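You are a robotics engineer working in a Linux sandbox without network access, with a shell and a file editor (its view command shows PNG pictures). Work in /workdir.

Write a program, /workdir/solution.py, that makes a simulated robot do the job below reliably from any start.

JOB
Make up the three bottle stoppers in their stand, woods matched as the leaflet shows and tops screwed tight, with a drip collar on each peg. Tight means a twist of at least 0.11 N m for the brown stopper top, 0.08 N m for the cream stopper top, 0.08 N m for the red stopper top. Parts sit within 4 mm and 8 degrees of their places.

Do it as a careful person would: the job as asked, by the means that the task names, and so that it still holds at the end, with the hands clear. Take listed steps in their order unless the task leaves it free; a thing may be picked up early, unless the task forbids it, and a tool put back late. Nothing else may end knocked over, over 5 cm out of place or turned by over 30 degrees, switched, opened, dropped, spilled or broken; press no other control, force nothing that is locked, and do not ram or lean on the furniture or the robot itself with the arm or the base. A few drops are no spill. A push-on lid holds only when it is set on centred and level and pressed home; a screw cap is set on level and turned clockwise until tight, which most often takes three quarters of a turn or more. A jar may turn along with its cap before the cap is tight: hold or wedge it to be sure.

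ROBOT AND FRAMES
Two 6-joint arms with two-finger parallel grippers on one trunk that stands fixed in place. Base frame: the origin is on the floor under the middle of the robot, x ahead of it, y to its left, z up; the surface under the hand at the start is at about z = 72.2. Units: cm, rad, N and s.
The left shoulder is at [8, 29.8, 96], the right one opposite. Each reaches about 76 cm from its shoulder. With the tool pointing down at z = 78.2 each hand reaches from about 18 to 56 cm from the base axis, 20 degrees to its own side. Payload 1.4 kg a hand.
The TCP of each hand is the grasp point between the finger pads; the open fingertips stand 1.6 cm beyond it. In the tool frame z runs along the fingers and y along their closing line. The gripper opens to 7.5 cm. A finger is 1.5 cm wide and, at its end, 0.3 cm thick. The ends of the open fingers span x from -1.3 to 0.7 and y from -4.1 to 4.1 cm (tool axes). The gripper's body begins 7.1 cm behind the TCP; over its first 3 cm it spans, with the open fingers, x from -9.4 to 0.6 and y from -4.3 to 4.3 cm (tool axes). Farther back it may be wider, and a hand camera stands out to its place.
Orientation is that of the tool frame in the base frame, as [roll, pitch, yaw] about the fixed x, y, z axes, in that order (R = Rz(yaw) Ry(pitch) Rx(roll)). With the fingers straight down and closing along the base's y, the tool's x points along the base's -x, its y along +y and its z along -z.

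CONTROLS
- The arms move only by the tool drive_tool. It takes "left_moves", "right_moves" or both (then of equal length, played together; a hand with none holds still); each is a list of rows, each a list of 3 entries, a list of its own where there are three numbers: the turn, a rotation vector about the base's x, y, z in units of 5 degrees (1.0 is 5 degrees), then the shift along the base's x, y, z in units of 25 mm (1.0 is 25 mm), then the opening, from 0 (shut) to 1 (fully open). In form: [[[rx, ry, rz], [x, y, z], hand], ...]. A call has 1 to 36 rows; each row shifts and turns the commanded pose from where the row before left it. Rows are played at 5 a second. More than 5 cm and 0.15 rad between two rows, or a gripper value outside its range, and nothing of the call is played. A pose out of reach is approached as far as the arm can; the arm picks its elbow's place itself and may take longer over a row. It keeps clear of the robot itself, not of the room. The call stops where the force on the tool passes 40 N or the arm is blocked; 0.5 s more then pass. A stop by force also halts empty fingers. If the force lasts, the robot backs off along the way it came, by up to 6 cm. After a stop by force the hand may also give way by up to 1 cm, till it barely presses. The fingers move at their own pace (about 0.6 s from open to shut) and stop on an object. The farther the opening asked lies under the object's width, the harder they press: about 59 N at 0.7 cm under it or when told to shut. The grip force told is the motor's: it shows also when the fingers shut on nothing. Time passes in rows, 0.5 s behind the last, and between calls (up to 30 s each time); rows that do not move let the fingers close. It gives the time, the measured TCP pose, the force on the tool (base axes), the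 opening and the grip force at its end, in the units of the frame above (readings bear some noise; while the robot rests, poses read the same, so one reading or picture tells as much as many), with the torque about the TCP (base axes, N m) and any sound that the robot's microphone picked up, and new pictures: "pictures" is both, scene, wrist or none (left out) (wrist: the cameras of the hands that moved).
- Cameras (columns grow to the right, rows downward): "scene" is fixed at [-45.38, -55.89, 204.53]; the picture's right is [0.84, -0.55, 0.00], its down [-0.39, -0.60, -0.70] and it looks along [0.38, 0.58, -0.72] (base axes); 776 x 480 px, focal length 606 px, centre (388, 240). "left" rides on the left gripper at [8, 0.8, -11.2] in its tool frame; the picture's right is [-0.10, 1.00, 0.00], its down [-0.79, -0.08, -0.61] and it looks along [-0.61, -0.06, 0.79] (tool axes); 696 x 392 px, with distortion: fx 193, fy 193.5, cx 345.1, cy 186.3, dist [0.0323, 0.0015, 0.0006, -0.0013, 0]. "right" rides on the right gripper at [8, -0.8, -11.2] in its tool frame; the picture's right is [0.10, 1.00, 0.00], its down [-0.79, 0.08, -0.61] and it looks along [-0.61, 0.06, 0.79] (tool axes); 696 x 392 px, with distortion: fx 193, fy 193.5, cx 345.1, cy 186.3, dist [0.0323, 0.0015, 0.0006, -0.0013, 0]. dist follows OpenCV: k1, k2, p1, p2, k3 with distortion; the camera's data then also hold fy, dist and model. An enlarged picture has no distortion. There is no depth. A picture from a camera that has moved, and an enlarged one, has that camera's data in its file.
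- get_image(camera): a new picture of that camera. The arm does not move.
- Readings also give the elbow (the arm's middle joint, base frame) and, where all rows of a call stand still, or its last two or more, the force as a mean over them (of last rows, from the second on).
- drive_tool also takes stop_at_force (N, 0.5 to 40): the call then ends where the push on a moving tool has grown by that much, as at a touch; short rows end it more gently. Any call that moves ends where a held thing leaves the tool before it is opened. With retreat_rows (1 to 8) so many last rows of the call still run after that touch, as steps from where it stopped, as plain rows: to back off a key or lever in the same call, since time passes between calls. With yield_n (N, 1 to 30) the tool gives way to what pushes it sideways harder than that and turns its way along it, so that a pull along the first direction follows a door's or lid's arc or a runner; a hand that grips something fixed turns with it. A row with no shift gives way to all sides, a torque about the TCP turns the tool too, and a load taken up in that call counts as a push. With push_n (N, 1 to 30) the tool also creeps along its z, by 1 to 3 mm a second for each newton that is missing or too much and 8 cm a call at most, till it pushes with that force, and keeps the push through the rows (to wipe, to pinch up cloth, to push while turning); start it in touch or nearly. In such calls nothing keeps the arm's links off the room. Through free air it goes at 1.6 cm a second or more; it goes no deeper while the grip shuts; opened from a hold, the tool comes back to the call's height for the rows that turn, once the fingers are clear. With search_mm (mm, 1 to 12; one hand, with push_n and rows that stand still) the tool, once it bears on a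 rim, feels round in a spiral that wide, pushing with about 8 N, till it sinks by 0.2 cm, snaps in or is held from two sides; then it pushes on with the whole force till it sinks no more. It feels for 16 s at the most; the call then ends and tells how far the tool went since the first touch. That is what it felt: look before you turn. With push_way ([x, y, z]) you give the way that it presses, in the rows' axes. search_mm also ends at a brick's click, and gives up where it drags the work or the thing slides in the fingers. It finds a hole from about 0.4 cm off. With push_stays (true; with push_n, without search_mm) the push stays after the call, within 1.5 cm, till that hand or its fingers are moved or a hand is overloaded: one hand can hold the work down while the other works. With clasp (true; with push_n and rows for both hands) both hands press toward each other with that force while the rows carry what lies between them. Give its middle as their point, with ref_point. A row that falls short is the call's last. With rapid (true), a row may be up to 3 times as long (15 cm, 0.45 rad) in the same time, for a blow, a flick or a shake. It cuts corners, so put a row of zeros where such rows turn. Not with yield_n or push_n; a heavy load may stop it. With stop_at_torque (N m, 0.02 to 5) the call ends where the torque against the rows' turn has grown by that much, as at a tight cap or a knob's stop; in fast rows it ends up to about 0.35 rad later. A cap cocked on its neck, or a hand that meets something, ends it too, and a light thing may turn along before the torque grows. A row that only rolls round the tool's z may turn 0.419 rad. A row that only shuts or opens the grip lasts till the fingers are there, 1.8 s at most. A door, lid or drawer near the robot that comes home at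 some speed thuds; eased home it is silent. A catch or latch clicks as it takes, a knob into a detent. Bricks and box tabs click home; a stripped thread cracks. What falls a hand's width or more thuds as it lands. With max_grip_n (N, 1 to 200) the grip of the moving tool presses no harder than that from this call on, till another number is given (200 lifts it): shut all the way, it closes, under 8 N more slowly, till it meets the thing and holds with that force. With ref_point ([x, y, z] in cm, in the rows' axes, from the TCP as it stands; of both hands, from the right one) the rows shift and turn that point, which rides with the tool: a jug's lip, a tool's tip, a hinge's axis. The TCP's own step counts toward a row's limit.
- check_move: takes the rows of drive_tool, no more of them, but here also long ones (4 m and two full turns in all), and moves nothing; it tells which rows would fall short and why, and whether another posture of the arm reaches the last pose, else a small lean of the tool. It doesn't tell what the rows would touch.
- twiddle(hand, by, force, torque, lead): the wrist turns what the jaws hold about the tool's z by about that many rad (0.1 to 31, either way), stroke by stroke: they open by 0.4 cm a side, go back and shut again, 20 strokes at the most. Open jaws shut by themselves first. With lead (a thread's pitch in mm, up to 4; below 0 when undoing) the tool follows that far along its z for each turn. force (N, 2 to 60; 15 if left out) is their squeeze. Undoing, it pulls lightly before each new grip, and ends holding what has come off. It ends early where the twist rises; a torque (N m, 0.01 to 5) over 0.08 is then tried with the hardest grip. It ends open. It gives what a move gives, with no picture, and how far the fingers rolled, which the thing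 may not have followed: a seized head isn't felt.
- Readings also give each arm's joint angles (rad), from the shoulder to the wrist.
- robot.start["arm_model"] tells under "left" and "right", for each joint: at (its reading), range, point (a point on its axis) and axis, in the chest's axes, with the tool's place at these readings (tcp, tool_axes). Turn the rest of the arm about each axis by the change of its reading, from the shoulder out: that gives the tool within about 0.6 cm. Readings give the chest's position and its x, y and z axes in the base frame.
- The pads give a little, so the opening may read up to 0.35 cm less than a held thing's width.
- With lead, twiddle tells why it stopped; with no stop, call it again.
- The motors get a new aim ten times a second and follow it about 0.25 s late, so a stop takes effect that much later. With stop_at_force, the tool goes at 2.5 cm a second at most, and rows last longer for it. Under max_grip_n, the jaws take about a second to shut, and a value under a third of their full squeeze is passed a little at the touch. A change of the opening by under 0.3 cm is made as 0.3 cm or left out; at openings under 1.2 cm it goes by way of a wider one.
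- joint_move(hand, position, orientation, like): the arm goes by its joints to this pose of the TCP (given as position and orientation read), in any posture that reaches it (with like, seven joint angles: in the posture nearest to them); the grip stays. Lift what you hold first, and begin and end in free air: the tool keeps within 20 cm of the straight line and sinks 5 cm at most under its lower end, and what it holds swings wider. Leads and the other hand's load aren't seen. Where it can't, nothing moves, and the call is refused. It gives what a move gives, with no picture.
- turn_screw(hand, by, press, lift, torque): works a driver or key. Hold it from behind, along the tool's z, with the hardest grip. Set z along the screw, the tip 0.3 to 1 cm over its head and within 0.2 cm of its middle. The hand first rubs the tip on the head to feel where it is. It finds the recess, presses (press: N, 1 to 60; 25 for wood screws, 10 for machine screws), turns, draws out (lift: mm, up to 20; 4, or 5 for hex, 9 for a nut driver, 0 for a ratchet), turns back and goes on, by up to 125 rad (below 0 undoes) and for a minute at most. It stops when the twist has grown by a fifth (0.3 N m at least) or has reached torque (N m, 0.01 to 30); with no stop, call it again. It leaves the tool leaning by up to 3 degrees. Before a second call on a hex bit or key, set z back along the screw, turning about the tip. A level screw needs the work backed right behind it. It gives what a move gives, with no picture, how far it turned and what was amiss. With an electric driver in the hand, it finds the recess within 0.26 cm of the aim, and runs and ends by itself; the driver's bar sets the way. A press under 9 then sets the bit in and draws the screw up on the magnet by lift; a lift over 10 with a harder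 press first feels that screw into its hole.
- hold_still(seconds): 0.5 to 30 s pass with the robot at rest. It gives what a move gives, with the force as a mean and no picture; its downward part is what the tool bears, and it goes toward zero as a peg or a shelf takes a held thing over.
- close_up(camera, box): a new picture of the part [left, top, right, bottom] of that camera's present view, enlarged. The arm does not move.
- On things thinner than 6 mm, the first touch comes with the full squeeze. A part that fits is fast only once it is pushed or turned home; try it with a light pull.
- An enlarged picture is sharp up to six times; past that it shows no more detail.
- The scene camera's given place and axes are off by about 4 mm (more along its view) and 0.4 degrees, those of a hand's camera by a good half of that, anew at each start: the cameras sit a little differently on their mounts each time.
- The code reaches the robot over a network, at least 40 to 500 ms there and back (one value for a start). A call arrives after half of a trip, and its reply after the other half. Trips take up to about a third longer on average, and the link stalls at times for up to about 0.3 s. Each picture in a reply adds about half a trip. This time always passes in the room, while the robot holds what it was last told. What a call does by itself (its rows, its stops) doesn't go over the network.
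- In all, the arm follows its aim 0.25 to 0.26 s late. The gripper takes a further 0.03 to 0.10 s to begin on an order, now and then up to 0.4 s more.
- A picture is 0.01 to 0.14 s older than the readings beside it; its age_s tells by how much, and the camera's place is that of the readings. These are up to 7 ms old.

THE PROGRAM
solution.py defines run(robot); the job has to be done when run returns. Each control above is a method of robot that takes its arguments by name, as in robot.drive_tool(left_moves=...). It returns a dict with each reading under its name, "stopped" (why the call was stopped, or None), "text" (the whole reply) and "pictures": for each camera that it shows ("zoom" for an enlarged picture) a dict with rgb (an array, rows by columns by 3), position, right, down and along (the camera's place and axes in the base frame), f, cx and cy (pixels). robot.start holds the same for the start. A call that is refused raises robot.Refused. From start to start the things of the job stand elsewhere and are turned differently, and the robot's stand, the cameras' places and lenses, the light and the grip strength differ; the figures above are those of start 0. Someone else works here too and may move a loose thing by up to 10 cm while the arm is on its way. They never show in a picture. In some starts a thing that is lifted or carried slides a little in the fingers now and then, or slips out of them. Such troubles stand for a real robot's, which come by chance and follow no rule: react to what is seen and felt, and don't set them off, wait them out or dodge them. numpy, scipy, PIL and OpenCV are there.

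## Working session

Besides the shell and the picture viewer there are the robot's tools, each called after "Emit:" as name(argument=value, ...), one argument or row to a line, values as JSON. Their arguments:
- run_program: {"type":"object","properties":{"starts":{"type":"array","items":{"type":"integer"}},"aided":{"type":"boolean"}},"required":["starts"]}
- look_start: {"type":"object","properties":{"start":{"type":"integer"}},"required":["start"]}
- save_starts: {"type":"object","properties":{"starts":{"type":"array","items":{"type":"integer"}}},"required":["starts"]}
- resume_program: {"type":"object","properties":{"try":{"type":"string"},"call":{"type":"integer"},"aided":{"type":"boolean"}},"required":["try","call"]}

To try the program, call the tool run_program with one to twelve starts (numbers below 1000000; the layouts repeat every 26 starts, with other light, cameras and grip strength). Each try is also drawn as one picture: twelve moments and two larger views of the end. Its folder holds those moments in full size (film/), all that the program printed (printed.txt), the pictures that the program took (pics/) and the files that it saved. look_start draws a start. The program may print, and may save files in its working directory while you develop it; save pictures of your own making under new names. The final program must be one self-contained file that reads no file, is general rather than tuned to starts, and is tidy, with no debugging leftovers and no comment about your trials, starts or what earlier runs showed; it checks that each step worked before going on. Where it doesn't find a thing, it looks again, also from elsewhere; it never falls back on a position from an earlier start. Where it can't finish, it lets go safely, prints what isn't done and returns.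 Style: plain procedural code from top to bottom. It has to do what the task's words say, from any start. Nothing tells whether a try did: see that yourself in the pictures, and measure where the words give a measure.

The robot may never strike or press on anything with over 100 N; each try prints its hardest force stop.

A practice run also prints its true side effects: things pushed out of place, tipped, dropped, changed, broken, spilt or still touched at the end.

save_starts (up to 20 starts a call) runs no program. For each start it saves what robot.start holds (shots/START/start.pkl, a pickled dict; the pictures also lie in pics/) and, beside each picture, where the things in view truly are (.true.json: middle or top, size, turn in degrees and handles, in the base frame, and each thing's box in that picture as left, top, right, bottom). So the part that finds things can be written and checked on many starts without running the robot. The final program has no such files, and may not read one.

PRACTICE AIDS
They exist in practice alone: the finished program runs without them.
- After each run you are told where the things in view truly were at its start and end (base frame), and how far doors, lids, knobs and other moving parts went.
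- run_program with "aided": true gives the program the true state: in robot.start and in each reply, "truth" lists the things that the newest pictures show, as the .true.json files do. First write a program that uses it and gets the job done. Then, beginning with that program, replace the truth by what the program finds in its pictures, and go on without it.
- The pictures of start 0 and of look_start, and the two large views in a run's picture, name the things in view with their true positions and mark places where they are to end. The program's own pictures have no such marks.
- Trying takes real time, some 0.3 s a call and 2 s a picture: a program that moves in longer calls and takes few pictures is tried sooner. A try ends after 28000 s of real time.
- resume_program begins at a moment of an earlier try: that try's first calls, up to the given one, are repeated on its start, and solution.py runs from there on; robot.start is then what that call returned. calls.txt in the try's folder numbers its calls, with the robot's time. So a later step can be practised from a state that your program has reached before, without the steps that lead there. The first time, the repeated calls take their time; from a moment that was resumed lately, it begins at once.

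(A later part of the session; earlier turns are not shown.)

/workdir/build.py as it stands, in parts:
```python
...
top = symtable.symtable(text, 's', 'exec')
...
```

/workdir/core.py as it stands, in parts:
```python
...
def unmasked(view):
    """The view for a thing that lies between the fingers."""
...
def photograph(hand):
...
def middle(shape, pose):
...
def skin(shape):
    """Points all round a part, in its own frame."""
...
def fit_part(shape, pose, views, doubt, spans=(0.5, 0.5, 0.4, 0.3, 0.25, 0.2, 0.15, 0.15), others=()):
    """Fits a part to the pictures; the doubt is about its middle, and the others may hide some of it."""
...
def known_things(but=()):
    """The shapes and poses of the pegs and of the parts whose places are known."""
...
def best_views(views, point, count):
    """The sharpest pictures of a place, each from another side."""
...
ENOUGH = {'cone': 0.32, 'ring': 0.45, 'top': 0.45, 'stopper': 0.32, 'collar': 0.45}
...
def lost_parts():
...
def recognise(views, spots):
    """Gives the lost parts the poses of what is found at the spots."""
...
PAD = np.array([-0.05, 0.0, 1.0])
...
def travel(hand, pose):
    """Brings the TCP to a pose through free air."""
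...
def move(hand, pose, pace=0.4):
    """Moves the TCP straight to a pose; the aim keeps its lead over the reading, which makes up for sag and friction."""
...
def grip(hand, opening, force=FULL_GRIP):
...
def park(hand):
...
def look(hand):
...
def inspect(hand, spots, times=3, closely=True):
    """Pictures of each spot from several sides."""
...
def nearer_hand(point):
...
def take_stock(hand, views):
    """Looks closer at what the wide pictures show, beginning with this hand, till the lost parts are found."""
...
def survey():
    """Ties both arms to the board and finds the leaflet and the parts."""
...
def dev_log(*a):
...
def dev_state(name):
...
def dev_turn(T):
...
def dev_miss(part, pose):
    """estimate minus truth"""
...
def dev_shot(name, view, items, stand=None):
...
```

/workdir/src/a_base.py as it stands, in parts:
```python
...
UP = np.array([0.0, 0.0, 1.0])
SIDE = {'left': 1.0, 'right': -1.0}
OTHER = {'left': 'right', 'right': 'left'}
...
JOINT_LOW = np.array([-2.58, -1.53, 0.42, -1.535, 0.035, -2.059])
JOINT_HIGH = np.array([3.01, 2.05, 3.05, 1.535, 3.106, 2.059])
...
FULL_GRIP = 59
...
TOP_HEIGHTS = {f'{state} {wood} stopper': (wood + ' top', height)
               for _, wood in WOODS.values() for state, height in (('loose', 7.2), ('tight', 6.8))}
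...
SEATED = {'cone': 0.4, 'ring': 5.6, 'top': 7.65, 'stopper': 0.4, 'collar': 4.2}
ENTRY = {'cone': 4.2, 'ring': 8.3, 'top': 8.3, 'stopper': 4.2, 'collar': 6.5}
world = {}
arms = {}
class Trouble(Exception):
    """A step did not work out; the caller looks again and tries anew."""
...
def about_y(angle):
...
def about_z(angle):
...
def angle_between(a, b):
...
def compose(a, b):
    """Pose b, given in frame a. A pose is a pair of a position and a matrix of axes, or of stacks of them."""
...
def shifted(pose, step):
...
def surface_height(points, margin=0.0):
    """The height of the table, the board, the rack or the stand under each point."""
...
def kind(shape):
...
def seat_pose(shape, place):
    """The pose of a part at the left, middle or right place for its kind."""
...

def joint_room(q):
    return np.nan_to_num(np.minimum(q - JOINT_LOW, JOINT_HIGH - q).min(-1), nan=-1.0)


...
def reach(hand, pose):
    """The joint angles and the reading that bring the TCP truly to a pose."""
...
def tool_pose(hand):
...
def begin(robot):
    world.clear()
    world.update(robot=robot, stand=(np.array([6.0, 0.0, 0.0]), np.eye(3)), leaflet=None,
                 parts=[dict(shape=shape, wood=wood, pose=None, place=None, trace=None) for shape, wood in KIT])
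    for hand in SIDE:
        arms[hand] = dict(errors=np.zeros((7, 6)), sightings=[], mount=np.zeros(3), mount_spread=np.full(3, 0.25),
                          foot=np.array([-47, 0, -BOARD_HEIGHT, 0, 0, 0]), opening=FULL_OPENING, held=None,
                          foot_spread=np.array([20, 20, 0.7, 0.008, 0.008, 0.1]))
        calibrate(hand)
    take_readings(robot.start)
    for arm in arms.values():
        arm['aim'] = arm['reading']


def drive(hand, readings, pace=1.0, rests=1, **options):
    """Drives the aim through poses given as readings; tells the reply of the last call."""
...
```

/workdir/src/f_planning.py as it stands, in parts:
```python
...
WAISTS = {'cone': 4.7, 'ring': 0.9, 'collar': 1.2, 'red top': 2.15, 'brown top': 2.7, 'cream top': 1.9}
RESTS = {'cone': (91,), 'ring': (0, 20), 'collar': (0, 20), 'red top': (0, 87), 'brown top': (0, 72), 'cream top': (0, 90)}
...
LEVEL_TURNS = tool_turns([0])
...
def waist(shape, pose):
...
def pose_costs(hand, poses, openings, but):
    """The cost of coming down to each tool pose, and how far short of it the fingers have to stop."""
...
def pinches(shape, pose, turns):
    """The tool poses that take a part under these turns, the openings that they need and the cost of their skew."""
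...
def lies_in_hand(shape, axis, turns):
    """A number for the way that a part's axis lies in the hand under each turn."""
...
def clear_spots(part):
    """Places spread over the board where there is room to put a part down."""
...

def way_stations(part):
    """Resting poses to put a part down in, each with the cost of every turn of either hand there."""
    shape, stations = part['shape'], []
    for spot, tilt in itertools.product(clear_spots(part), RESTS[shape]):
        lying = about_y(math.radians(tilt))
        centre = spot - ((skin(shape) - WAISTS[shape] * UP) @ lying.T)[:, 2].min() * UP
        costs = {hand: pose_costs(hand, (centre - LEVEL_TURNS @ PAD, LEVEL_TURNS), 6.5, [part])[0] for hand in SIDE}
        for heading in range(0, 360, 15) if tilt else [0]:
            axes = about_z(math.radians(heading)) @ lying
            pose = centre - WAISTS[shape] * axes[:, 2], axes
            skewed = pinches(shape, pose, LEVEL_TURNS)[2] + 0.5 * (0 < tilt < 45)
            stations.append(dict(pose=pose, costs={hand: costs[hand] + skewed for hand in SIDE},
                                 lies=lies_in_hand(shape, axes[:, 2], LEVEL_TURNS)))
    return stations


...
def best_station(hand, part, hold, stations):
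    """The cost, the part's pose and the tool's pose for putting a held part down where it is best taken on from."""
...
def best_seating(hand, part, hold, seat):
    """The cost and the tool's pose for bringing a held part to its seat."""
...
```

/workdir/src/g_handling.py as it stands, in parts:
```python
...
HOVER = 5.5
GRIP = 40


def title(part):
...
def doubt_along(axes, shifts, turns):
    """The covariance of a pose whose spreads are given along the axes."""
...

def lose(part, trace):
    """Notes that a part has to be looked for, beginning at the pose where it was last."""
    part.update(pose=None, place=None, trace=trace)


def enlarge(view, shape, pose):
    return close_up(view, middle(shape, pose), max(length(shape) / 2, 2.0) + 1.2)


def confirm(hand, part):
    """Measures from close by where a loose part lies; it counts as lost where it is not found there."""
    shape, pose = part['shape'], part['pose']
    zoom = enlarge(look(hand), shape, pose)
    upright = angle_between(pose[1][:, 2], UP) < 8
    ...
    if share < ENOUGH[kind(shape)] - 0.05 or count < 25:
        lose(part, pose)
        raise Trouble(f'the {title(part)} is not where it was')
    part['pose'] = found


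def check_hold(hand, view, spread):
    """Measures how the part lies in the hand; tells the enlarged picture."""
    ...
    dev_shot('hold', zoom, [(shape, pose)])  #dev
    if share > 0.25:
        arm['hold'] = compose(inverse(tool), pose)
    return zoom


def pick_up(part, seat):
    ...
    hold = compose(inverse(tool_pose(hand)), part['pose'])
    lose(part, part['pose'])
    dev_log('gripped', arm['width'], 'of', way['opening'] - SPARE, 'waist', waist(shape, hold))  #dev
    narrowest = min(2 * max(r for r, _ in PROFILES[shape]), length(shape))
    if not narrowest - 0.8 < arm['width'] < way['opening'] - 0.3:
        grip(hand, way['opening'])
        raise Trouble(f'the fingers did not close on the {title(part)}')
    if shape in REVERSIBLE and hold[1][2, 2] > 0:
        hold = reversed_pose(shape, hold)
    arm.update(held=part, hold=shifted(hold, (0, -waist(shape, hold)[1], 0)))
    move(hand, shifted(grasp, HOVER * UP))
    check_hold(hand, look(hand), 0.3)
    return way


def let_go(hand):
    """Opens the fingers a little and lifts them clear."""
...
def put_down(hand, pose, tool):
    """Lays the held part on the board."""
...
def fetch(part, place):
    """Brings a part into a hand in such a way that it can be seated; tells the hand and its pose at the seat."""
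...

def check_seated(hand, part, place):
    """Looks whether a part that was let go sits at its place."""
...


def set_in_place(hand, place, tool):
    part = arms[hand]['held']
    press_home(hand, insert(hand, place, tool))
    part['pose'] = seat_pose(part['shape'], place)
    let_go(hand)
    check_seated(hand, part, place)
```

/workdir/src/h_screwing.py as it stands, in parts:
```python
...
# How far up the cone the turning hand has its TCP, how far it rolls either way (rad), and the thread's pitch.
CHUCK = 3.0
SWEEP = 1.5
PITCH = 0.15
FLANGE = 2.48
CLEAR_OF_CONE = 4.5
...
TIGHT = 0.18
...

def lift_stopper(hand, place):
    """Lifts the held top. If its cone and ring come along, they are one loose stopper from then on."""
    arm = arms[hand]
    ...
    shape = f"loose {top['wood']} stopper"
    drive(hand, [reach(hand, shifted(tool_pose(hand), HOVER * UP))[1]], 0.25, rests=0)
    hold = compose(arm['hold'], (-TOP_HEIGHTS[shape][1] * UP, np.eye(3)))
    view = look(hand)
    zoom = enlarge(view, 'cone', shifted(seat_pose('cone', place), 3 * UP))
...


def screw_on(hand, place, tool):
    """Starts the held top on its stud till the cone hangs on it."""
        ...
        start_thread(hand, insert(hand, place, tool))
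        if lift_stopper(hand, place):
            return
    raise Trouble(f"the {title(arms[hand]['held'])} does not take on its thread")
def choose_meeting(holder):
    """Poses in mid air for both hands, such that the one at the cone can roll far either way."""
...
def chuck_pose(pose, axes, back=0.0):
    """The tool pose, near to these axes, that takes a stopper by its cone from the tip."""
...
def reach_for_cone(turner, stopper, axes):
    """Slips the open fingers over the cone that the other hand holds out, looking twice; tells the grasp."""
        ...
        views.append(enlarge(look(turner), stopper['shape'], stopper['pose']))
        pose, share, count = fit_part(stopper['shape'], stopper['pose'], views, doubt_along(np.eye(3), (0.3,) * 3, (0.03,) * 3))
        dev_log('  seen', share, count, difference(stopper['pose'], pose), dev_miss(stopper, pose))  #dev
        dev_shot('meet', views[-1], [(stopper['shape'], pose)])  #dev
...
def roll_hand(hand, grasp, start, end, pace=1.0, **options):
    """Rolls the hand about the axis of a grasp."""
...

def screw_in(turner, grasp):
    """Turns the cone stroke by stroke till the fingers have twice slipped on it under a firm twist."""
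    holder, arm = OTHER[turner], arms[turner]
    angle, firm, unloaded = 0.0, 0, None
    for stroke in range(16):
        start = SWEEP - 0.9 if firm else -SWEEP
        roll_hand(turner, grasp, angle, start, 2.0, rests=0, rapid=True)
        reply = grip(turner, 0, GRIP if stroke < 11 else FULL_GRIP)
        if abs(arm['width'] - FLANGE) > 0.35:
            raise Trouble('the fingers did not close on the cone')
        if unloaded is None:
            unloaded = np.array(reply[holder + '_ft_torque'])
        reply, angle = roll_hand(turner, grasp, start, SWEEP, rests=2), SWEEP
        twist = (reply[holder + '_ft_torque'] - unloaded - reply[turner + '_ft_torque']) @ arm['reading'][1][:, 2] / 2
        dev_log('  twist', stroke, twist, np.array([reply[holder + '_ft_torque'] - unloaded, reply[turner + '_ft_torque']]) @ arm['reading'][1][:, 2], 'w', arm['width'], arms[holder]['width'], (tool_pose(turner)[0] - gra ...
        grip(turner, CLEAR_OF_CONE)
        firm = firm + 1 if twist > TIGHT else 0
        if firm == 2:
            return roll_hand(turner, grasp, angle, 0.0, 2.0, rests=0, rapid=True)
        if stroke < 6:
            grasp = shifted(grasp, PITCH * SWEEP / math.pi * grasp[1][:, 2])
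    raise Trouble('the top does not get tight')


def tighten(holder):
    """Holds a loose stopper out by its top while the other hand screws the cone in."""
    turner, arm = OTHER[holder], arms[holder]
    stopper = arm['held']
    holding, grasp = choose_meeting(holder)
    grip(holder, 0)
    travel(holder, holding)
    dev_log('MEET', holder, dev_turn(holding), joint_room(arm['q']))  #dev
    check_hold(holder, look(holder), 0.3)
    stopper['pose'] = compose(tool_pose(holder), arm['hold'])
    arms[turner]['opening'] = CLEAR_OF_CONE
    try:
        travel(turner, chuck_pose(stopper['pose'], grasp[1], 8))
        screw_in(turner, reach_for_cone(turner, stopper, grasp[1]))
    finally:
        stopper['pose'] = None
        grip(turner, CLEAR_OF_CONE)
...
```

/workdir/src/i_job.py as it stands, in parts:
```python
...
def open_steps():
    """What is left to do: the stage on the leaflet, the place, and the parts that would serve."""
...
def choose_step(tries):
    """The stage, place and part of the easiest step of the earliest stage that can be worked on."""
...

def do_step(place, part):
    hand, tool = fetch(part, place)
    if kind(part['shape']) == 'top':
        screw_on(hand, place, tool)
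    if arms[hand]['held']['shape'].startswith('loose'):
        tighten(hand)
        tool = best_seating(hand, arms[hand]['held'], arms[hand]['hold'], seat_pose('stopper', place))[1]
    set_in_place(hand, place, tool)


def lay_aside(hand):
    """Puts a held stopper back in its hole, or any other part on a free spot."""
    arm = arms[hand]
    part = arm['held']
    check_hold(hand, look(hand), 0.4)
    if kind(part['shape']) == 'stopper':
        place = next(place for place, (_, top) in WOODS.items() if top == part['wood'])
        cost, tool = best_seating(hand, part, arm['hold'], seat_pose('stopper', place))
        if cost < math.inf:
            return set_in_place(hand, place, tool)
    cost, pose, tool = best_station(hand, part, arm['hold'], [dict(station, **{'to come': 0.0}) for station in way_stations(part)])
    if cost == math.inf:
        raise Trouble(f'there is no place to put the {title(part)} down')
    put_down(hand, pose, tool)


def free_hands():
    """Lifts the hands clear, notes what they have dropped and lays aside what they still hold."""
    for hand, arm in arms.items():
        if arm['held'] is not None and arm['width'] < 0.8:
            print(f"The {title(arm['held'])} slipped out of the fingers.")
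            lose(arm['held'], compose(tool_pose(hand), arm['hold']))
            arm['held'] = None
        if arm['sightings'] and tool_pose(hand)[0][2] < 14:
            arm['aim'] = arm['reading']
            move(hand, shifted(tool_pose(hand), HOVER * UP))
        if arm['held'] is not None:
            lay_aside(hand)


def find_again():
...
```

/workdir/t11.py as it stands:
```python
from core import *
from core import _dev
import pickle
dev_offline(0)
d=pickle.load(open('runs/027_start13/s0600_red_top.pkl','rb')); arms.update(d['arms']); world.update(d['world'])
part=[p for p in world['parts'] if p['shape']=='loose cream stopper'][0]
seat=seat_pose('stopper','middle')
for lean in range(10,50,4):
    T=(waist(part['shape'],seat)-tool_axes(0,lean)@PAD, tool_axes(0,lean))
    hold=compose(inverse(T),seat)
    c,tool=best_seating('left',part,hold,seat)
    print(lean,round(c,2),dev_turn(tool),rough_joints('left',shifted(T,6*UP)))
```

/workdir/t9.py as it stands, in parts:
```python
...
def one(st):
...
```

```bash
cd /workdir && python - <<'EOF'
def edit(path, *pairs):
    s = open(path).read()
    for a, b in pairs:
        assert s.count(a) == 1, (path, a, s.count(a))
        s = s.replace(a, b)
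    open(path, 'w').write(s)
open('ed.py', 'w').write('''def edit(path, *pairs):
    s = open(path).read()
    for a, b in pairs:
        assert s.count(a) == 1, (path, a, s.count(a))
        s = s.replace(a, b)
    open(path, 'w').write(s)
def cut(path, start, end, new):
    s = open(path).read()
    a = s.index(start); b = s.index(end, a) if end else len(s)
    open(path, 'w').write(s[:a] + new + s[b:])
''')
from ed import cut
edit('src/a_base.py',
 ('''def joint_room(q):
    return np.nan_to_num(np.minimum(q - JOINT_LOW, JOINT_HIGH - q).min(-1), nan=-1.0)''',
  '''def joint_room(q):
    """How far the joints are from their ends. A nearly straight elbow gains little reach, so its room counts half."""
    return np.nan_to_num(np.minimum((q - JOINT_LOW) * (1, 1, 0.5, 1, 1, 1), JOINT_HIGH - q).min(-1), nan=-1.0)'''),
 ("place=None, trace=None)", "place=None, sure=True)"))

edit('src/f_planning.py',
 ('''def way_stations(part):
    """Resting poses to put a part down in, each with the cost of every turn of either hand there."""
    shape, stations = part['shape'], []
    for spot, tilt in itertools.product(clear_spots(part), RESTS[shape]):
        lying = about_y(math.radians(tilt))
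        centre = spot - ((skin(shape) - WAISTS[shape] * UP) @ lying.T)[:, 2].min() * UP
        costs = {hand: pose_costs(hand, (centre - LEVEL_TURNS @ PAD, LEVEL_TURNS), 6.5, [part])[0] for hand in SIDE}
        for heading in range(0, 360, 15) if tilt else [0]:
            axes = about_z(math.radians(heading)) @ lying
            pose = centre - WAISTS[shape] * axes[:, 2], axes
            skewed = pinches(shape, pose, LEVEL_TURNS)[2] + 0.5 * (0 < tilt < 45)
            stations.append(dict(pose=pose, costs={hand: costs[hand] + skewed for hand in SIDE},
                                 lies=lies_in_hand(shape, axes[:, 2], LEVEL_TURNS)))
    return stations
''', '''def poses_on_spot(shape, spot, tilt):
    """The poses of every heading in which a tilted part touches the board with its waist over a spot."""
    lying = about_y(math.radians(tilt))
    centre = spot - ((skin(shape) - WAISTS[shape] * UP) @ lying.T)[:, 2].min() * UP
    return [(centre - WAISTS[shape] * axes[:, 2], axes) for axes in about_z(np.radians(range(0, 360 if tilt else 1, 15))) @ lying]


def way_stations(part):
    """Resting poses to put a part down in, each with the cost of every turn of either hand there."""
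    shape, stations = part['shape'], []
    for spot, tilt in itertools.product(clear_spots(part), RESTS[shape]):
        poses = poses_on_spot(shape, spot, tilt)
        costs = {hand: pose_costs(hand, (waist(shape, poses[0]) - LEVEL_TURNS @ PAD, LEVEL_TURNS), 6.5, [part])[0] for hand in SIDE}
        for pose in poses:
            skewed = pinches(shape, pose, LEVEL_TURNS)[2] + 0.5 * (0 < tilt < 45)
            stations.append(dict(pose=pose, costs={hand: costs[hand] + skewed for hand in SIDE},
                                 lies=lies_in_hand(shape, pose[1][:, 2], LEVEL_TURNS)))
    return stations
'''))

cut('src/g_handling.py', 'def lose(part, trace):', 'def enlarge(', '')
edit('src/g_handling.py',
 ("        lose(part, pose)\n", "        part['sure'] = False\n"),
 ("    lose(part, part['pose'])\n", ""),
 ("""        grip(hand, way['opening'])
        raise Trouble(f'the fingers""", """        part['sure'] = False
        grip(hand, way['opening'])
        raise Trouble(f'the fingers"""),
 ("""    arm.update(held=part, hold=shifted(hold, (0, -waist(shape, hold)[1], 0)))
""", """    arm.update(held=part, hold=shifted(hold, (0, -waist(shape, hold)[1], 0)))
    part.update(pose=None, place=None)
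"""))
cut('src/g_handling.py', 'def check_seated(', 'def set_in_place(', '''def fit_at_seat(part, place, views):
    """Looks for a part on or over its seat. Notes its pose, none where it is not there, and its place if it sits well."""
    shape = part['shape']
    seat = seat_pose(shape, place)
    others = [thing for thing in known_things([part]) if np.linalg.norm((thing[1][0] - seat[0])[:2]) > 2]
    doubt = doubt_along(np.eye(3), (0.1, 0.1, 0.3), (0.05, 0.05, 0.01))
    heights = np.linspace(0, ENTRY[kind(shape)] - SEATED[kind(shape)], 4)
    fits = [fit_part(shape, shifted(seat, height * UP), views, doubt, others=others) for height in heights]
    pose, share, count = max(fits, key=lambda fit: fit[1] + 0.05 * (fit is fits[0]))
    dev_log('SEATED?', title(part), place, [round(fit[1], 2) for fit in fits], count, pose[0] - seat[0], angle_between(pose[1][:, 2], UP), dev_miss(part, seat))  #dev
    dev_shot('seated', views[0], [(shape, pose)]) if views else None  #dev
    part.update(pose=pose if share > ENOUGH[kind(shape)] - 0.08 else None, place=None)
    if part['pose'] is not None and np.linalg.norm(pose[0] - seat[0]) < 0.45 and angle_between(pose[1][:, 2], UP) < 8:
        part.update(pose=seat, place=None if kind(shape) == 'top' else place)


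''')
edit('src/g_handling.py',
 ("""    part['pose'] = seat_pose(part['shape'], place)
    let_go(hand)
    check_seated(hand, part, place)
""", """    seat = seat_pose(part['shape'], place)
    part.update(pose=seat, sure=False)
    let_go(hand)
    fit_at_seat(part, place, [enlarge(look(hand), part['shape'], seat)])
    if part['place'] is None:
        part['pose'] = seat
        raise Trouble(f'the {title(part)} does not sit at its place')
    part['sure'] = True
"""))

edit('src/h_screwing.py',
 ("place=None, trace=None)", "place=None, sure=True)"),
 ('''def lift_stopper(hand, place):
    """Lifts the held top. If its cone and ring come along, they are one loose stopper from then on."""''',
  '''def cone_came_along(hand, place):
    """Looks whether the cone and ring hang on the lifted top; if so, they are one loose stopper from then on."""'''),
 ("    drive(hand, [reach(hand, shifted(tool_pose(hand), HOVER * UP))[1]], 0.25, rests=0)\n", ""),
 ("""        if lift_stopper(hand, place):
""", """        drive(hand, [reach(hand, shifted(tool_pose(hand), HOVER * UP))[1]], 0.25, rests=0)
        if cone_came_along(hand, place):
"""),
 ("CHUCK = 3.0", "CHUCK = 3.15"),
 ("""        pose, share, count = fit_part(stopper['shape'], stopper['pose'], views, doubt_along(np.eye(3), (0.3,) * 3, (0.03,) * 3))
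""", """        strays = np.array(list(itertools.product((0, -0.6, 0.6), (0, -0.6, 0.6), [0])))[:1 if len(views) > 1 else None]
        pose, share, count = max((fit_part(stopper['shape'], shifted(stopper['pose'], axes @ stray), views,
                                           doubt_along(np.eye(3), (0.2,) * 3, (0.02,) * 3)) for stray in strays), key=lambda fit: fit[1])
"""),
 ("        if share > 0.25:\n", "        if share > 0.3:\n"))
cut('src/h_screwing.py', 'def screw_in(', None, '''def screw_in(turner, grasp):
    """Turns the cone stroke by stroke till the fingers have twice slipped on it under a firm twist."""
    holder, arm = OTHER[turner], arms[turner]
    angle, firm, unloaded = 0.0, 0, None
    for stroke in range(14):
        start = 0.0 if firm else -SWEEP
        roll_hand(turner, grasp, angle, start, 2.0, rests=0, rapid=True)
        reply, angle = grip(turner, 0, GRIP if stroke < 10 else FULL_GRIP), start
        if abs(arm['width'] - FLANGE) > 0.35:
            raise Trouble('the fingers did not close on the cone')
        if unloaded is None:
            unloaded = np.array(reply[holder + '_ft_torque'])
            dev_shot('chucked', enlarge(look(holder), 'cone', arms[holder]['held']['pose']), [])  #dev
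        for end in [0.7] if firm else np.linspace(start, SWEEP, 4)[1:]:
            reply, angle = roll_hand(turner, grasp, angle, end, rests=0), end
            twist = (reply[holder + '_ft_torque'] - unloaded - reply[turner + '_ft_torque']) @ arm['reading'][1][:, 2] / 2
            dev_log('  twist', stroke, twist, np.array([reply[holder + '_ft_torque'] - unloaded, reply[turner + '_ft_torque']]) @ arm['reading'][1][:, 2], 'w', arm['width'], arms[holder]['width'], (tool_pose(turner)[0] - grasp[0]) @ tool_pose(turner)[1]) if end > 0.6 or twist > 0.1 else None  #dev
            if twist > TIGHT:
                break
        grip(turner, CLEAR_OF_CONE)
        firm = firm + 1 if twist > TIGHT else 0
        if firm == 2:
            return
        if stroke < 6:
            grasp = shifted(grasp, PITCH * SWEEP / math.pi * grasp[1][:, 2])
    raise Trouble('the top does not get tight')


def meet_and_screw(turner, stopper, axes):
    """Takes hold of the cone, screws it in and draws back; tells whether the stopper got tight."""
    arms[turner]['opening'] = CLEAR_OF_CONE
    travel(turner, chuck_pose(stopper['pose'], axes, 8))
    try:
        screw_in(turner, reach_for_cone(turner, stopper, axes))
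        return True
    except Trouble as trouble:
        print(f'Taking hold of the cone again: {trouble}.')
        dev_log('MEET TROUBLE', trouble, arms[turner]['width'])  #dev
        dev_shot('mishap', photograph(OTHER[turner]), [])  #dev
        return False
    finally:
        grip(turner, CLEAR_OF_CONE)
        move(turner, compose(tool_pose(turner), (-9 * UP, np.eye(3))), 0.8)


def tighten(holder):
    """Holds a loose stopper out by its top while the other hand screws the cone in."""
    turner, arm = OTHER[holder], arms[holder]
    stopper, loose = arm['held'], arm['held']['shape']
    holding, grasp = choose_meeting(holder)
    grip(holder, 0)
    travel(holder, holding)
    dev_log('MEET', holder, dev_turn(holding), joint_room(arm['q']))  #dev
    for _ in range(3):
        if arm['width'] < EMPTY:
            raise Trouble(f'the {title(stopper)} has left the hand')
        check_hold(holder, look(holder), 0.2)
        stopper['pose'] = compose(tool_pose(holder), arm['hold'])
        if meet_and_screw(turner, stopper, grasp[1]):
            break
    else:
        raise Trouble(f'the {title(stopper)} could not be tightened')
    stopper['shape'] = loose.replace('loose', 'tight')
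    arm['hold'] = compose(arm['hold'], ((TOP_HEIGHTS[loose][1] - TOP_HEIGHTS[stopper['shape']][1]) * UP, np.eye(3)))
    park(turner)
    stopper['pose'] = None
    zoom = check_hold(holder, look(holder), 0.15)
    dev_log('TIGHT?', [fit_part(shape, compose(compose(zoom['tool'], arm['hold']), (-d * UP, np.eye(3))), [unmasked(zoom)], doubt_along(np.eye(3), (0.1,) * 3, (0.02,) * 3))[1] for shape, d in ((loose, 0.4), (stopper['shape'], 0))])  #dev
''')
edit('src/g_handling.py', ("GRIP = 40\n", "GRIP = 40\nEMPTY = 0.8\n"))

cut('src/i_job.py', 'def do_step(', None, '''def do_step(place, part):
    on_its_stud = np.linalg.norm(part['pose'][0] - seat_pose(part['shape'], place)[0]) < 1
    hand, tool = fetch(part, place)
    arm = arms[hand]
    if kind(part['shape']) == 'top' and not (on_its_stud and cone_came_along(hand, place)):
        screw_on(hand, place, tool)
    if arm['held']['shape'].startswith('loose'):
        tighten(hand)
        cost, tool = best_seating(hand, arm['held'], arm['hold'], seat_pose('stopper', place))
        if cost == math.inf:
            raise Trouble(f"the {title(arm['held'])} can't be brought to its hole as it is held")
    set_in_place(hand, place, tool)


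def own_seat(part, point, within):
    """The place under a point where the part belongs and could sit, if there is one."""
    for _, place, parts in open_steps():
        if any(part is other for other in parts) and np.linalg.norm((seat_pose(part['shape'], place)[0] - point)[:2]) < within:
            return place
    return None


def lay_aside(hand):
    """Puts a held stopper back in its hole, or else the held part on a free spot, as flat as the hand can."""
    arm = arms[hand]
    part, shape = arm['held'], arm['held']['shape']
    check_hold(hand, look(hand), 0.4)
    place = own_seat(part, np.zeros(3), math.inf)
    if kind(shape) == 'stopper' and part['sure']:
        part['sure'] = False
        cost, tool = best_seating(hand, part, arm['hold'], seat_pose(shape, place))
        if cost < math.inf:
            return set_in_place(hand, place, tool)
    for tilt in RESTS[shape] + (60, 45, 20, 0):
        stations = [{'pose': pose, 'to come': 0.0} for spot in clear_spots(part)[:8] for pose in poses_on_spot(shape, spot, tilt)[::2]]
        cost, pose, tool = best_station(hand, part, arm['hold'], stations)
        if cost < math.inf:
            return put_down(hand, pose, tool)
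    raise Trouble(f'there is no place to put the {title(part)} down')


def note_drop(hand):
    """Takes a part that has left the hand to be on the seat or the surface below."""
    arm = arms[hand]
    part, pose = arm['held'], compose(tool_pose(hand), arm['hold'])
    print(f'The {title(part)} slipped out of the fingers.')
    place = own_seat(part, pose[0], 1.5)
    below = np.r_[waist(part['shape'], pose)[:2], surface_height(waist(part['shape'], pose))]
    part.update(pose=poses_on_spot(part['shape'], below, RESTS[part['shape']][0])[0] if place is None
                else seat_pose(part['shape'], place), sure=False)
    arm['held'] = None


def free_hands():
    """Notes what the hands have dropped, lifts them clear and lays aside what they still hold."""
    for hand, arm in arms.items():
        if arm['held'] is not None and arm['width'] < EMPTY:
            note_drop(hand)
        if arm['sightings'] and tool_pose(hand)[0][2] < 14:
            arm['aim'] = arm['reading']
            lifts = [shifted(tool_pose(hand), height * UP) for height in (HOVER, 3.0, 0.0)]
            move(hand, max(lifts, key=lambda lift: joint_room(reach(hand, lift)[0]) > 0))
    for hand, arm in arms.items():
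        if arm['held'] is not None:
            park(OTHER[hand])
            arm['held']['pose'] = None
            lay_aside(hand)


def find_again():
    """Looks from several sides at the parts in doubt, round about for those that are gone, then all over the board."""
    for hand in SIDE:
        parts = [part for part in world['parts'] if not part['sure'] and part['pose'] is not None and nearer_hand(part['pose'][0]) == hand]
        spots = [middle(part['shape'], part['pose']) for part in parts]
        views = inspect(hand, spots)
        for part, spot in zip(parts, spots):
            part.update(place=None, sure=True)
            place = own_seat(part, spot, 1.5)
            if place is None:
                part['pose'] = None
            else:
                fit_at_seat(part, place, best_views(views, spot, 3))
        if views and lost_parts():
            recognise(views, spots)
            take_stock(hand, views)
    if lost_parts():
        survey()


def work():
    """Does step after step; after any trouble it frees the hands and takes stock anew. At the end it checks the stand."""
    tries, troubles, in_order, checked = [], 0, False, False
    while troubles < 25:
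        try:
            if not in_order:
                free_hands()
                find_again()
                in_order = True
                dev_state('found')  #dev
            step = choose_step(tries)
            if step is None and checked:
                return
            if step is None:
                for part in world['parts']:
                    part['sure'] = part['place'] is None or kind(part['shape']) not in ('stopper', 'collar')
                in_order, checked = False, True
                continue
            stage, place, part = step
            tries.append((stage, place))
            checked = False
            dev_log('STEP', stage, place, title(part))  #dev
            if part['pose'] is None:
                raise Trouble(f'the {title(part)} has not been found')
            do_step(place, part)
            dev_state(title(part))  #dev
        except Trouble as trouble:
            troubles, in_order = troubles + 1, False
            print(f'Trying again: {trouble}.')
            dev_log('TROUBLE', trouble)  #dev
            dev_state('trouble')  #dev


def run(robot):
    begin(robot)
    work()
    try:
        free_hands()
        for hand in SIDE:
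            park(hand)
    except Trouble as trouble:
        print(f'The hands could not be cleared: {trouble}.')
    for stage, place, _ in open_steps():
        print(f"Not done: the {place} {('cone', 'ring', 'top', 'collar')[stage]}.")
    if not open_steps():
        print('All three stoppers are made up, and both collars are on their pegs.')
''')
EOF
python build.py && python t11.py
```

```text
10 inf h-0 l10 [0.47  nan  nan  nan 1.61 0.53]
14 inf h-0 l14 [0.48  nan  nan  nan 1.65 0.54]
18 inf h-0 l18 [0.49  nan  nan  nan 1.68 0.54]
22 1.25 h-30 l22 [0.5  1.03 0.61 1.18 1.72 0.54]
26 0.24 h-20 l26 [0.52 0.91 0.86 1.   1.75 0.54]
30 0.2 h-0 l30 [0.53 0.82 1.03 0.85 1.79 0.54]
34 0.26 h-0 l34 [0.54 0.75 1.18 0.71 1.83 0.53]
38 0.32 h-0 l38 [0.55 0.69 1.3  0.58 1.87 0.52]
42 0.39 h-0 l42 [0.57 0.64 1.42 0.45 1.9  0.51]
46 0.46 h-0 l46 [0.58 0.6  1.52 0.33 1.94 0.5 ]
```

Emit:
run_program(
  starts=[1,2,5,16],
  aided=true,
)

```text
start 1: the program ran to its end; ended at 1092 s after 775 calls; force stops 0; side effects: none; picture: runs/028_start1/film.png
truly, at the start (base frame, cm): steel stopper cone middle [48.3, 36.5, 77.3], turned 18.0 degrees; cream spacer ring middle [60.7, 21.2, 74.2], turned -101.0 degrees; steel stopper cone middle [60.6, 27.0, 77.3], turned 140.0 degrees; red spacer ring middle [57.5, 36.0, 74.2], turned 178.0 degrees; steel stopper cone middle [36.5, 20.0, 77.3], turned 3.0 degrees; brown spacer ring middle [36.9, 26.2, 74.2], turned 100.0 degrees; wide drip collar middle [32.6, -2.1, 74.4], turned -160.0 degrees; wide drip collar middle [62.1, -13.0, 74.4], turned 90.0 degrees; brown stopper top middle [55.3, -19.8, 75.1], turned -159.0 degrees; cream stopper top middle [44.2, 6.1, 75.1], turned 91.0 degrees; red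 stopper top middle [34.4, -29.6, 75.2], turned 3.0 degrees; stopper parts board middle [47.5, -1.0, 74.8], turned -90.0 degrees; walnut stopper stand middle [53.5, -1.0, 76.7], turned -90.0 degrees
truly, at the end (base frame, cm): steel stopper cone middle [53.6, -7.0, 77.7], turned 167.0 degrees; cream spacer ring middle [53.6, 4.7, 79.8], turned -119.0 degrees; steel stopper cone middle [53.6, -1.2, 77.7], turned -135.0 degrees; red spacer ring middle [53.7, -1.2, 79.8], turned 46.0 degrees; steel stopper cone middle [53.6, 4.7, 77.7], turned 11.0 degrees; brown spacer ring middle [53.7, -7.0, 79.8], turned 168.0 degrees; wide drip collar middle [53.6, -12.1, 78.6], turned 141.0 degrees; wide drip collar middle [53.6, 9.7, 78.6], turned 121.0 degrees; brown stopper top middle [53.6, 4.7, 82.8], turned -167.0 degrees; cream stopper top middle [53.6, -1.2, 83.0], turned -134.0 degrees; red stopper top middle [53.6, -7.0, 82.4], turned 64.0 degrees
Trying again: the red collar does not sit at its place.
Trying again: the red collar does not sit at its place.
All three stoppers are made up, and both collars are on their pegs.

start 2: the program ran to its end; ended at 643 s after 696 calls; force stops 0; side effects: sp top0 is still touched; picture: runs/028_start2/film.png
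truly, at the start (base frame, cm): steel stopper cone middle [30.4, 22.8, 77.3], turned -42.0 degrees; cream spacer ring middle [37.8, 29.7, 74.2], turned -80.0 degrees; steel stopper cone middle [44.1, 37.2, 77.3], turned 25.0 degrees; red spacer ring middle [57.6, 20.4, 74.2], turned 48.0 degrees; steel stopper cone middle [50.1, 33.1, 77.3], turned 126.0 degrees; brown spacer ring middle [43.9, 24.9, 74.2], turned -14.0 degrees; wide drip collar middle [49.3, -41.7, 74.2], turned 159.0 degrees; wide drip collar middle [28.9, -31.2, 74.4], turned -2.0 degrees; brown stopper top middle [32.2, -16.6, 75.1], turned -25.0 degrees; cream stopper top middle [31.8, -23.3, 75.1], turned -4.0 degrees; red stopper top middle [43.9, -31.1, 75.2], turned -103.0 degrees; stopper parts board middle [42.5, -1.0, 74.8], turned -90.0 degrees; walnut stopper stand middle [48.5, -1.0, 76.7], turned -90.0 degrees
truly, at the end (base frame, cm): steel stopper cone middle [47.6, -1.2, 77.7], turned -134.0 degrees; cream spacer ring middle [49.5, 3.9, 85.3], turned 50.0 degrees; steel stopper cone middle [48.1, -7.1, 77.7], turned -27.0 degrees; red spacer ring middle [47.6, -1.2, 79.8], turned 33.0 degrees; steel stopper cone middle [49.3, 4.0, 83.3], turned -166.0 degrees; brown spacer ring middle [48.1, -7.1, 79.8], turned 3.0 degrees; wide drip collar middle [49.3, -41.8, 74.1], turned 159.0 degrees; wide drip collar middle [28.9, -31.2, 74.4], turned -2.0 degrees; brown stopper top middle [49.6, 3.7, 88.3], turned -163.0 degrees; cream stopper top middle [31.8, -24.8, 75.1], turned -89.0 degrees; red stopper top middle [43.9, -31.1, 75.2], turned -103.0 degrees; walnut stopper stand middle [47.6, -1.2, 76.7], turned -86.0 degrees; stopper parts board middle [42.5, -1.0, 74.8], turned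 -90.0 degrees; stopper set leaflet middle [79.7, 0.9, 85.5], turned -82.0 degrees
Trying again: the cream ring is not where it was.
Trying again: the tight brown stopper does not go on.
Trying again: the tight brown stopper does not go on.
Trying again: there is no place to put the tight brown stopper down.
Trying again: there is no place to put the tight brown stopper down.
Trying again: there is no place to put the tight brown stopper down.
Trying again: there is no place to put the tight brown stopper down.
Trying again: there is no place to put the tight brown stopper down.
Trying again: there is no place to put the tight brown stopper down.
Trying again: there is no place to put the tight brown stopper down.
Trying again: there is no place to put the tight brown stopper down.
Trying again: there is no place to put the tight brown stopper down.
Trying again: there is no place to put the tight brown stopper down.
Trying again: there is no place to put the tight brown stopper down.
Trying again: there is no place to put the tight brown stopper down.
Trying again: there is no place to put the tight brown stopper down.
Trying again: there is no place to put the tight brown stopper down.
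Trying again: there is no place to put the tight brown stopper down.
Trying again: there is no place to put the tight brown stopper down.
Trying again: there is no place to put the tight brown stopper down.
Trying again: there is no place to put the tight brown stopper down.
Trying again: there is no place to put the tight brown stopper down.
Trying again: there is no place to put the tight brown stopper down.
Trying again: there is no place to put the tight brown stopper down.
Trying again: there is no place to put the tight brown stopper down.
The hands could not be cleared: there is no place to put the tight brown stopper down.
Not done: the left top.
Not done: the middle top.
Not done: the right top.
Not done: the left collar.
Not done: the right collar.

start 5: the program ran to its end; ended at 1132 s after 996 calls; force stops 0; side effects: none; picture: runs/028_start5/film.png
truly, at the start (base frame, cm): steel stopper cone middle [56.6, 18.6, 77.3], turned 104.0 degrees; cream spacer ring middle [38.9, 35.2, 74.2], turned 58.0 degrees; steel stopper cone middle [53.7, 35.0, 77.3], turned 63.0 degrees; red spacer ring middle [27.4, 34.8, 74.2], turned -54.0 degrees; steel stopper cone middle [42.9, 25.9, 77.3], turned 171.0 degrees; brown spacer ring middle [56.4, 23.9, 74.2], turned 175.0 degrees; wide drip collar middle [31.6, -39.4, 74.4], turned -85.0 degrees; wide drip collar middle [27.3, -8.8, 74.4], turned 179.0 degrees; brown stopper top middle [35.9, -3.2, 75.1], turned 10.0 degrees; cream stopper top middle [45.1, -33.0, 75.1], turned 113.0 degrees; red stopper top middle [56.6, -13.6, 75.2], turned 156.0 degrees; stopper parts board middle [42.5, -1.0, 74.8], turned -90.0 degrees; walnut stopper stand middle [48.5, -1.0, 76.7], turned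 -90.0 degrees
truly, at the end (base frame, cm): steel stopper cone middle [48.5, -6.8, 77.7], turned 51.0 degrees; cream spacer ring middle [48.7, 4.8, 79.8], turned 69.0 degrees; steel stopper cone middle [48.6, -1.0, 77.7], turned 56.0 degrees; red spacer ring middle [48.6, -1.0, 79.8], turned 100.0 degrees; steel stopper cone middle [48.6, 4.8, 77.7], turned 160.0 degrees; brown spacer ring middle [48.6, -6.8, 79.8], turned -154.0 degrees; wide drip collar middle [48.5, 9.9, 78.6], turned -77.0 degrees; wide drip collar middle [48.5, -11.9, 78.6], turned 69.0 degrees; brown stopper top middle [48.6, 4.8, 82.8], turned -162.0 degrees; cream stopper top middle [48.6, -1.0, 83.0], turned -154.0 degrees; red stopper top middle [48.5, -6.8, 82.4], turned 153.0 degrees
Trying again: the red ring does not go on.
Trying again: the red ring is not where it was.
Trying again: the red ring does not go on.
Trying again: the red ring does not sit at its place.
All three stoppers are made up, and both collars are on their pegs.

start 16: the program ran to its end; ended at 1062 s after 668 calls; force stops 0; side effects: none; picture: runs/028_start16/film.png
truly, at the start (base frame, cm): steel stopper cone middle [46.9, 33.3, 77.3], turned 75.0 degrees; cream spacer ring middle [29.9, 30.8, 74.2], turned -173.0 degrees; steel stopper cone middle [52.5, 30.5, 77.3], turned -154.0 degrees; red spacer ring middle [52.2, 39.4, 74.2], turned 95.0 degrees; steel stopper cone middle [28.9, 42.9, 77.3], turned -56.0 degrees; brown spacer ring middle [31.7, 37.7, 74.2], turned -176.0 degrees; wide drip collar middle [32.5, -16.0, 74.4], turned -170.0 degrees; wide drip collar middle [56.1, -19.5, 74.4], turned -139.0 degrees; brown stopper top middle [30.8, -33.0, 75.1],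 turned 85.0 degrees; cream stopper top middle [29.7, -3.3, 75.1], turned 83.0 degrees; red stopper top middle [30.7, 8.9, 75.2], turned -32.0 degrees; stopper parts board middle [42.5, 4.0, 74.8], turned -90.0 degrees; walnut stopper stand middle [48.5, 4.0, 76.7], turned -90.0 degrees
truly, at the end (base frame, cm): steel stopper cone middle [48.5, -1.8, 77.7], turned 14.0 degrees; cream spacer ring middle [48.5, 9.8, 79.8], turned -155.0 degrees; steel stopper cone middle [48.6, 9.8, 77.7], turned -57.0 degrees; red spacer ring middle [48.5, 4.1, 79.8], turned -13.0 degrees; steel stopper cone middle [48.5, 4.0, 77.7], turned -106.0 degrees; brown spacer ring middle [48.5, -1.8, 79.8], turned 176.0 degrees; wide drip collar middle [48.5, -6.9, 78.6], turned 0.0 degrees; wide drip collar middle [48.4, 14.9, 78.6], turned -78.0 degrees; brown stopper top middle [48.6, 9.8, 82.8], turned -164.0 degrees; cream stopper top middle [29.7, -3.3, 75.1], turned 83.0 degrees; red stopper top middle [48.5, -1.8, 82.4], turned 176.0 degrees
Trying again: the right arm was stopped: stopped in row 1 (right hand): the held thing left the tool; the commanded pose is now the measured one.
Trying again: the right arm was stopped: stopped in row 5 (right hand): the arm was blocked (arm near the robot's body); the commanded pose is now the measured one.
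Taking hold of the cone again: the fingers did not close on the cone.
Trying again: the brown top is not where it was.
Trying again: the fingers did not close on the cream top.
Trying again: the fingers did not close on the cream top.
Trying again: the fingers did not close on the cream top.
Not done: the middle top.
```

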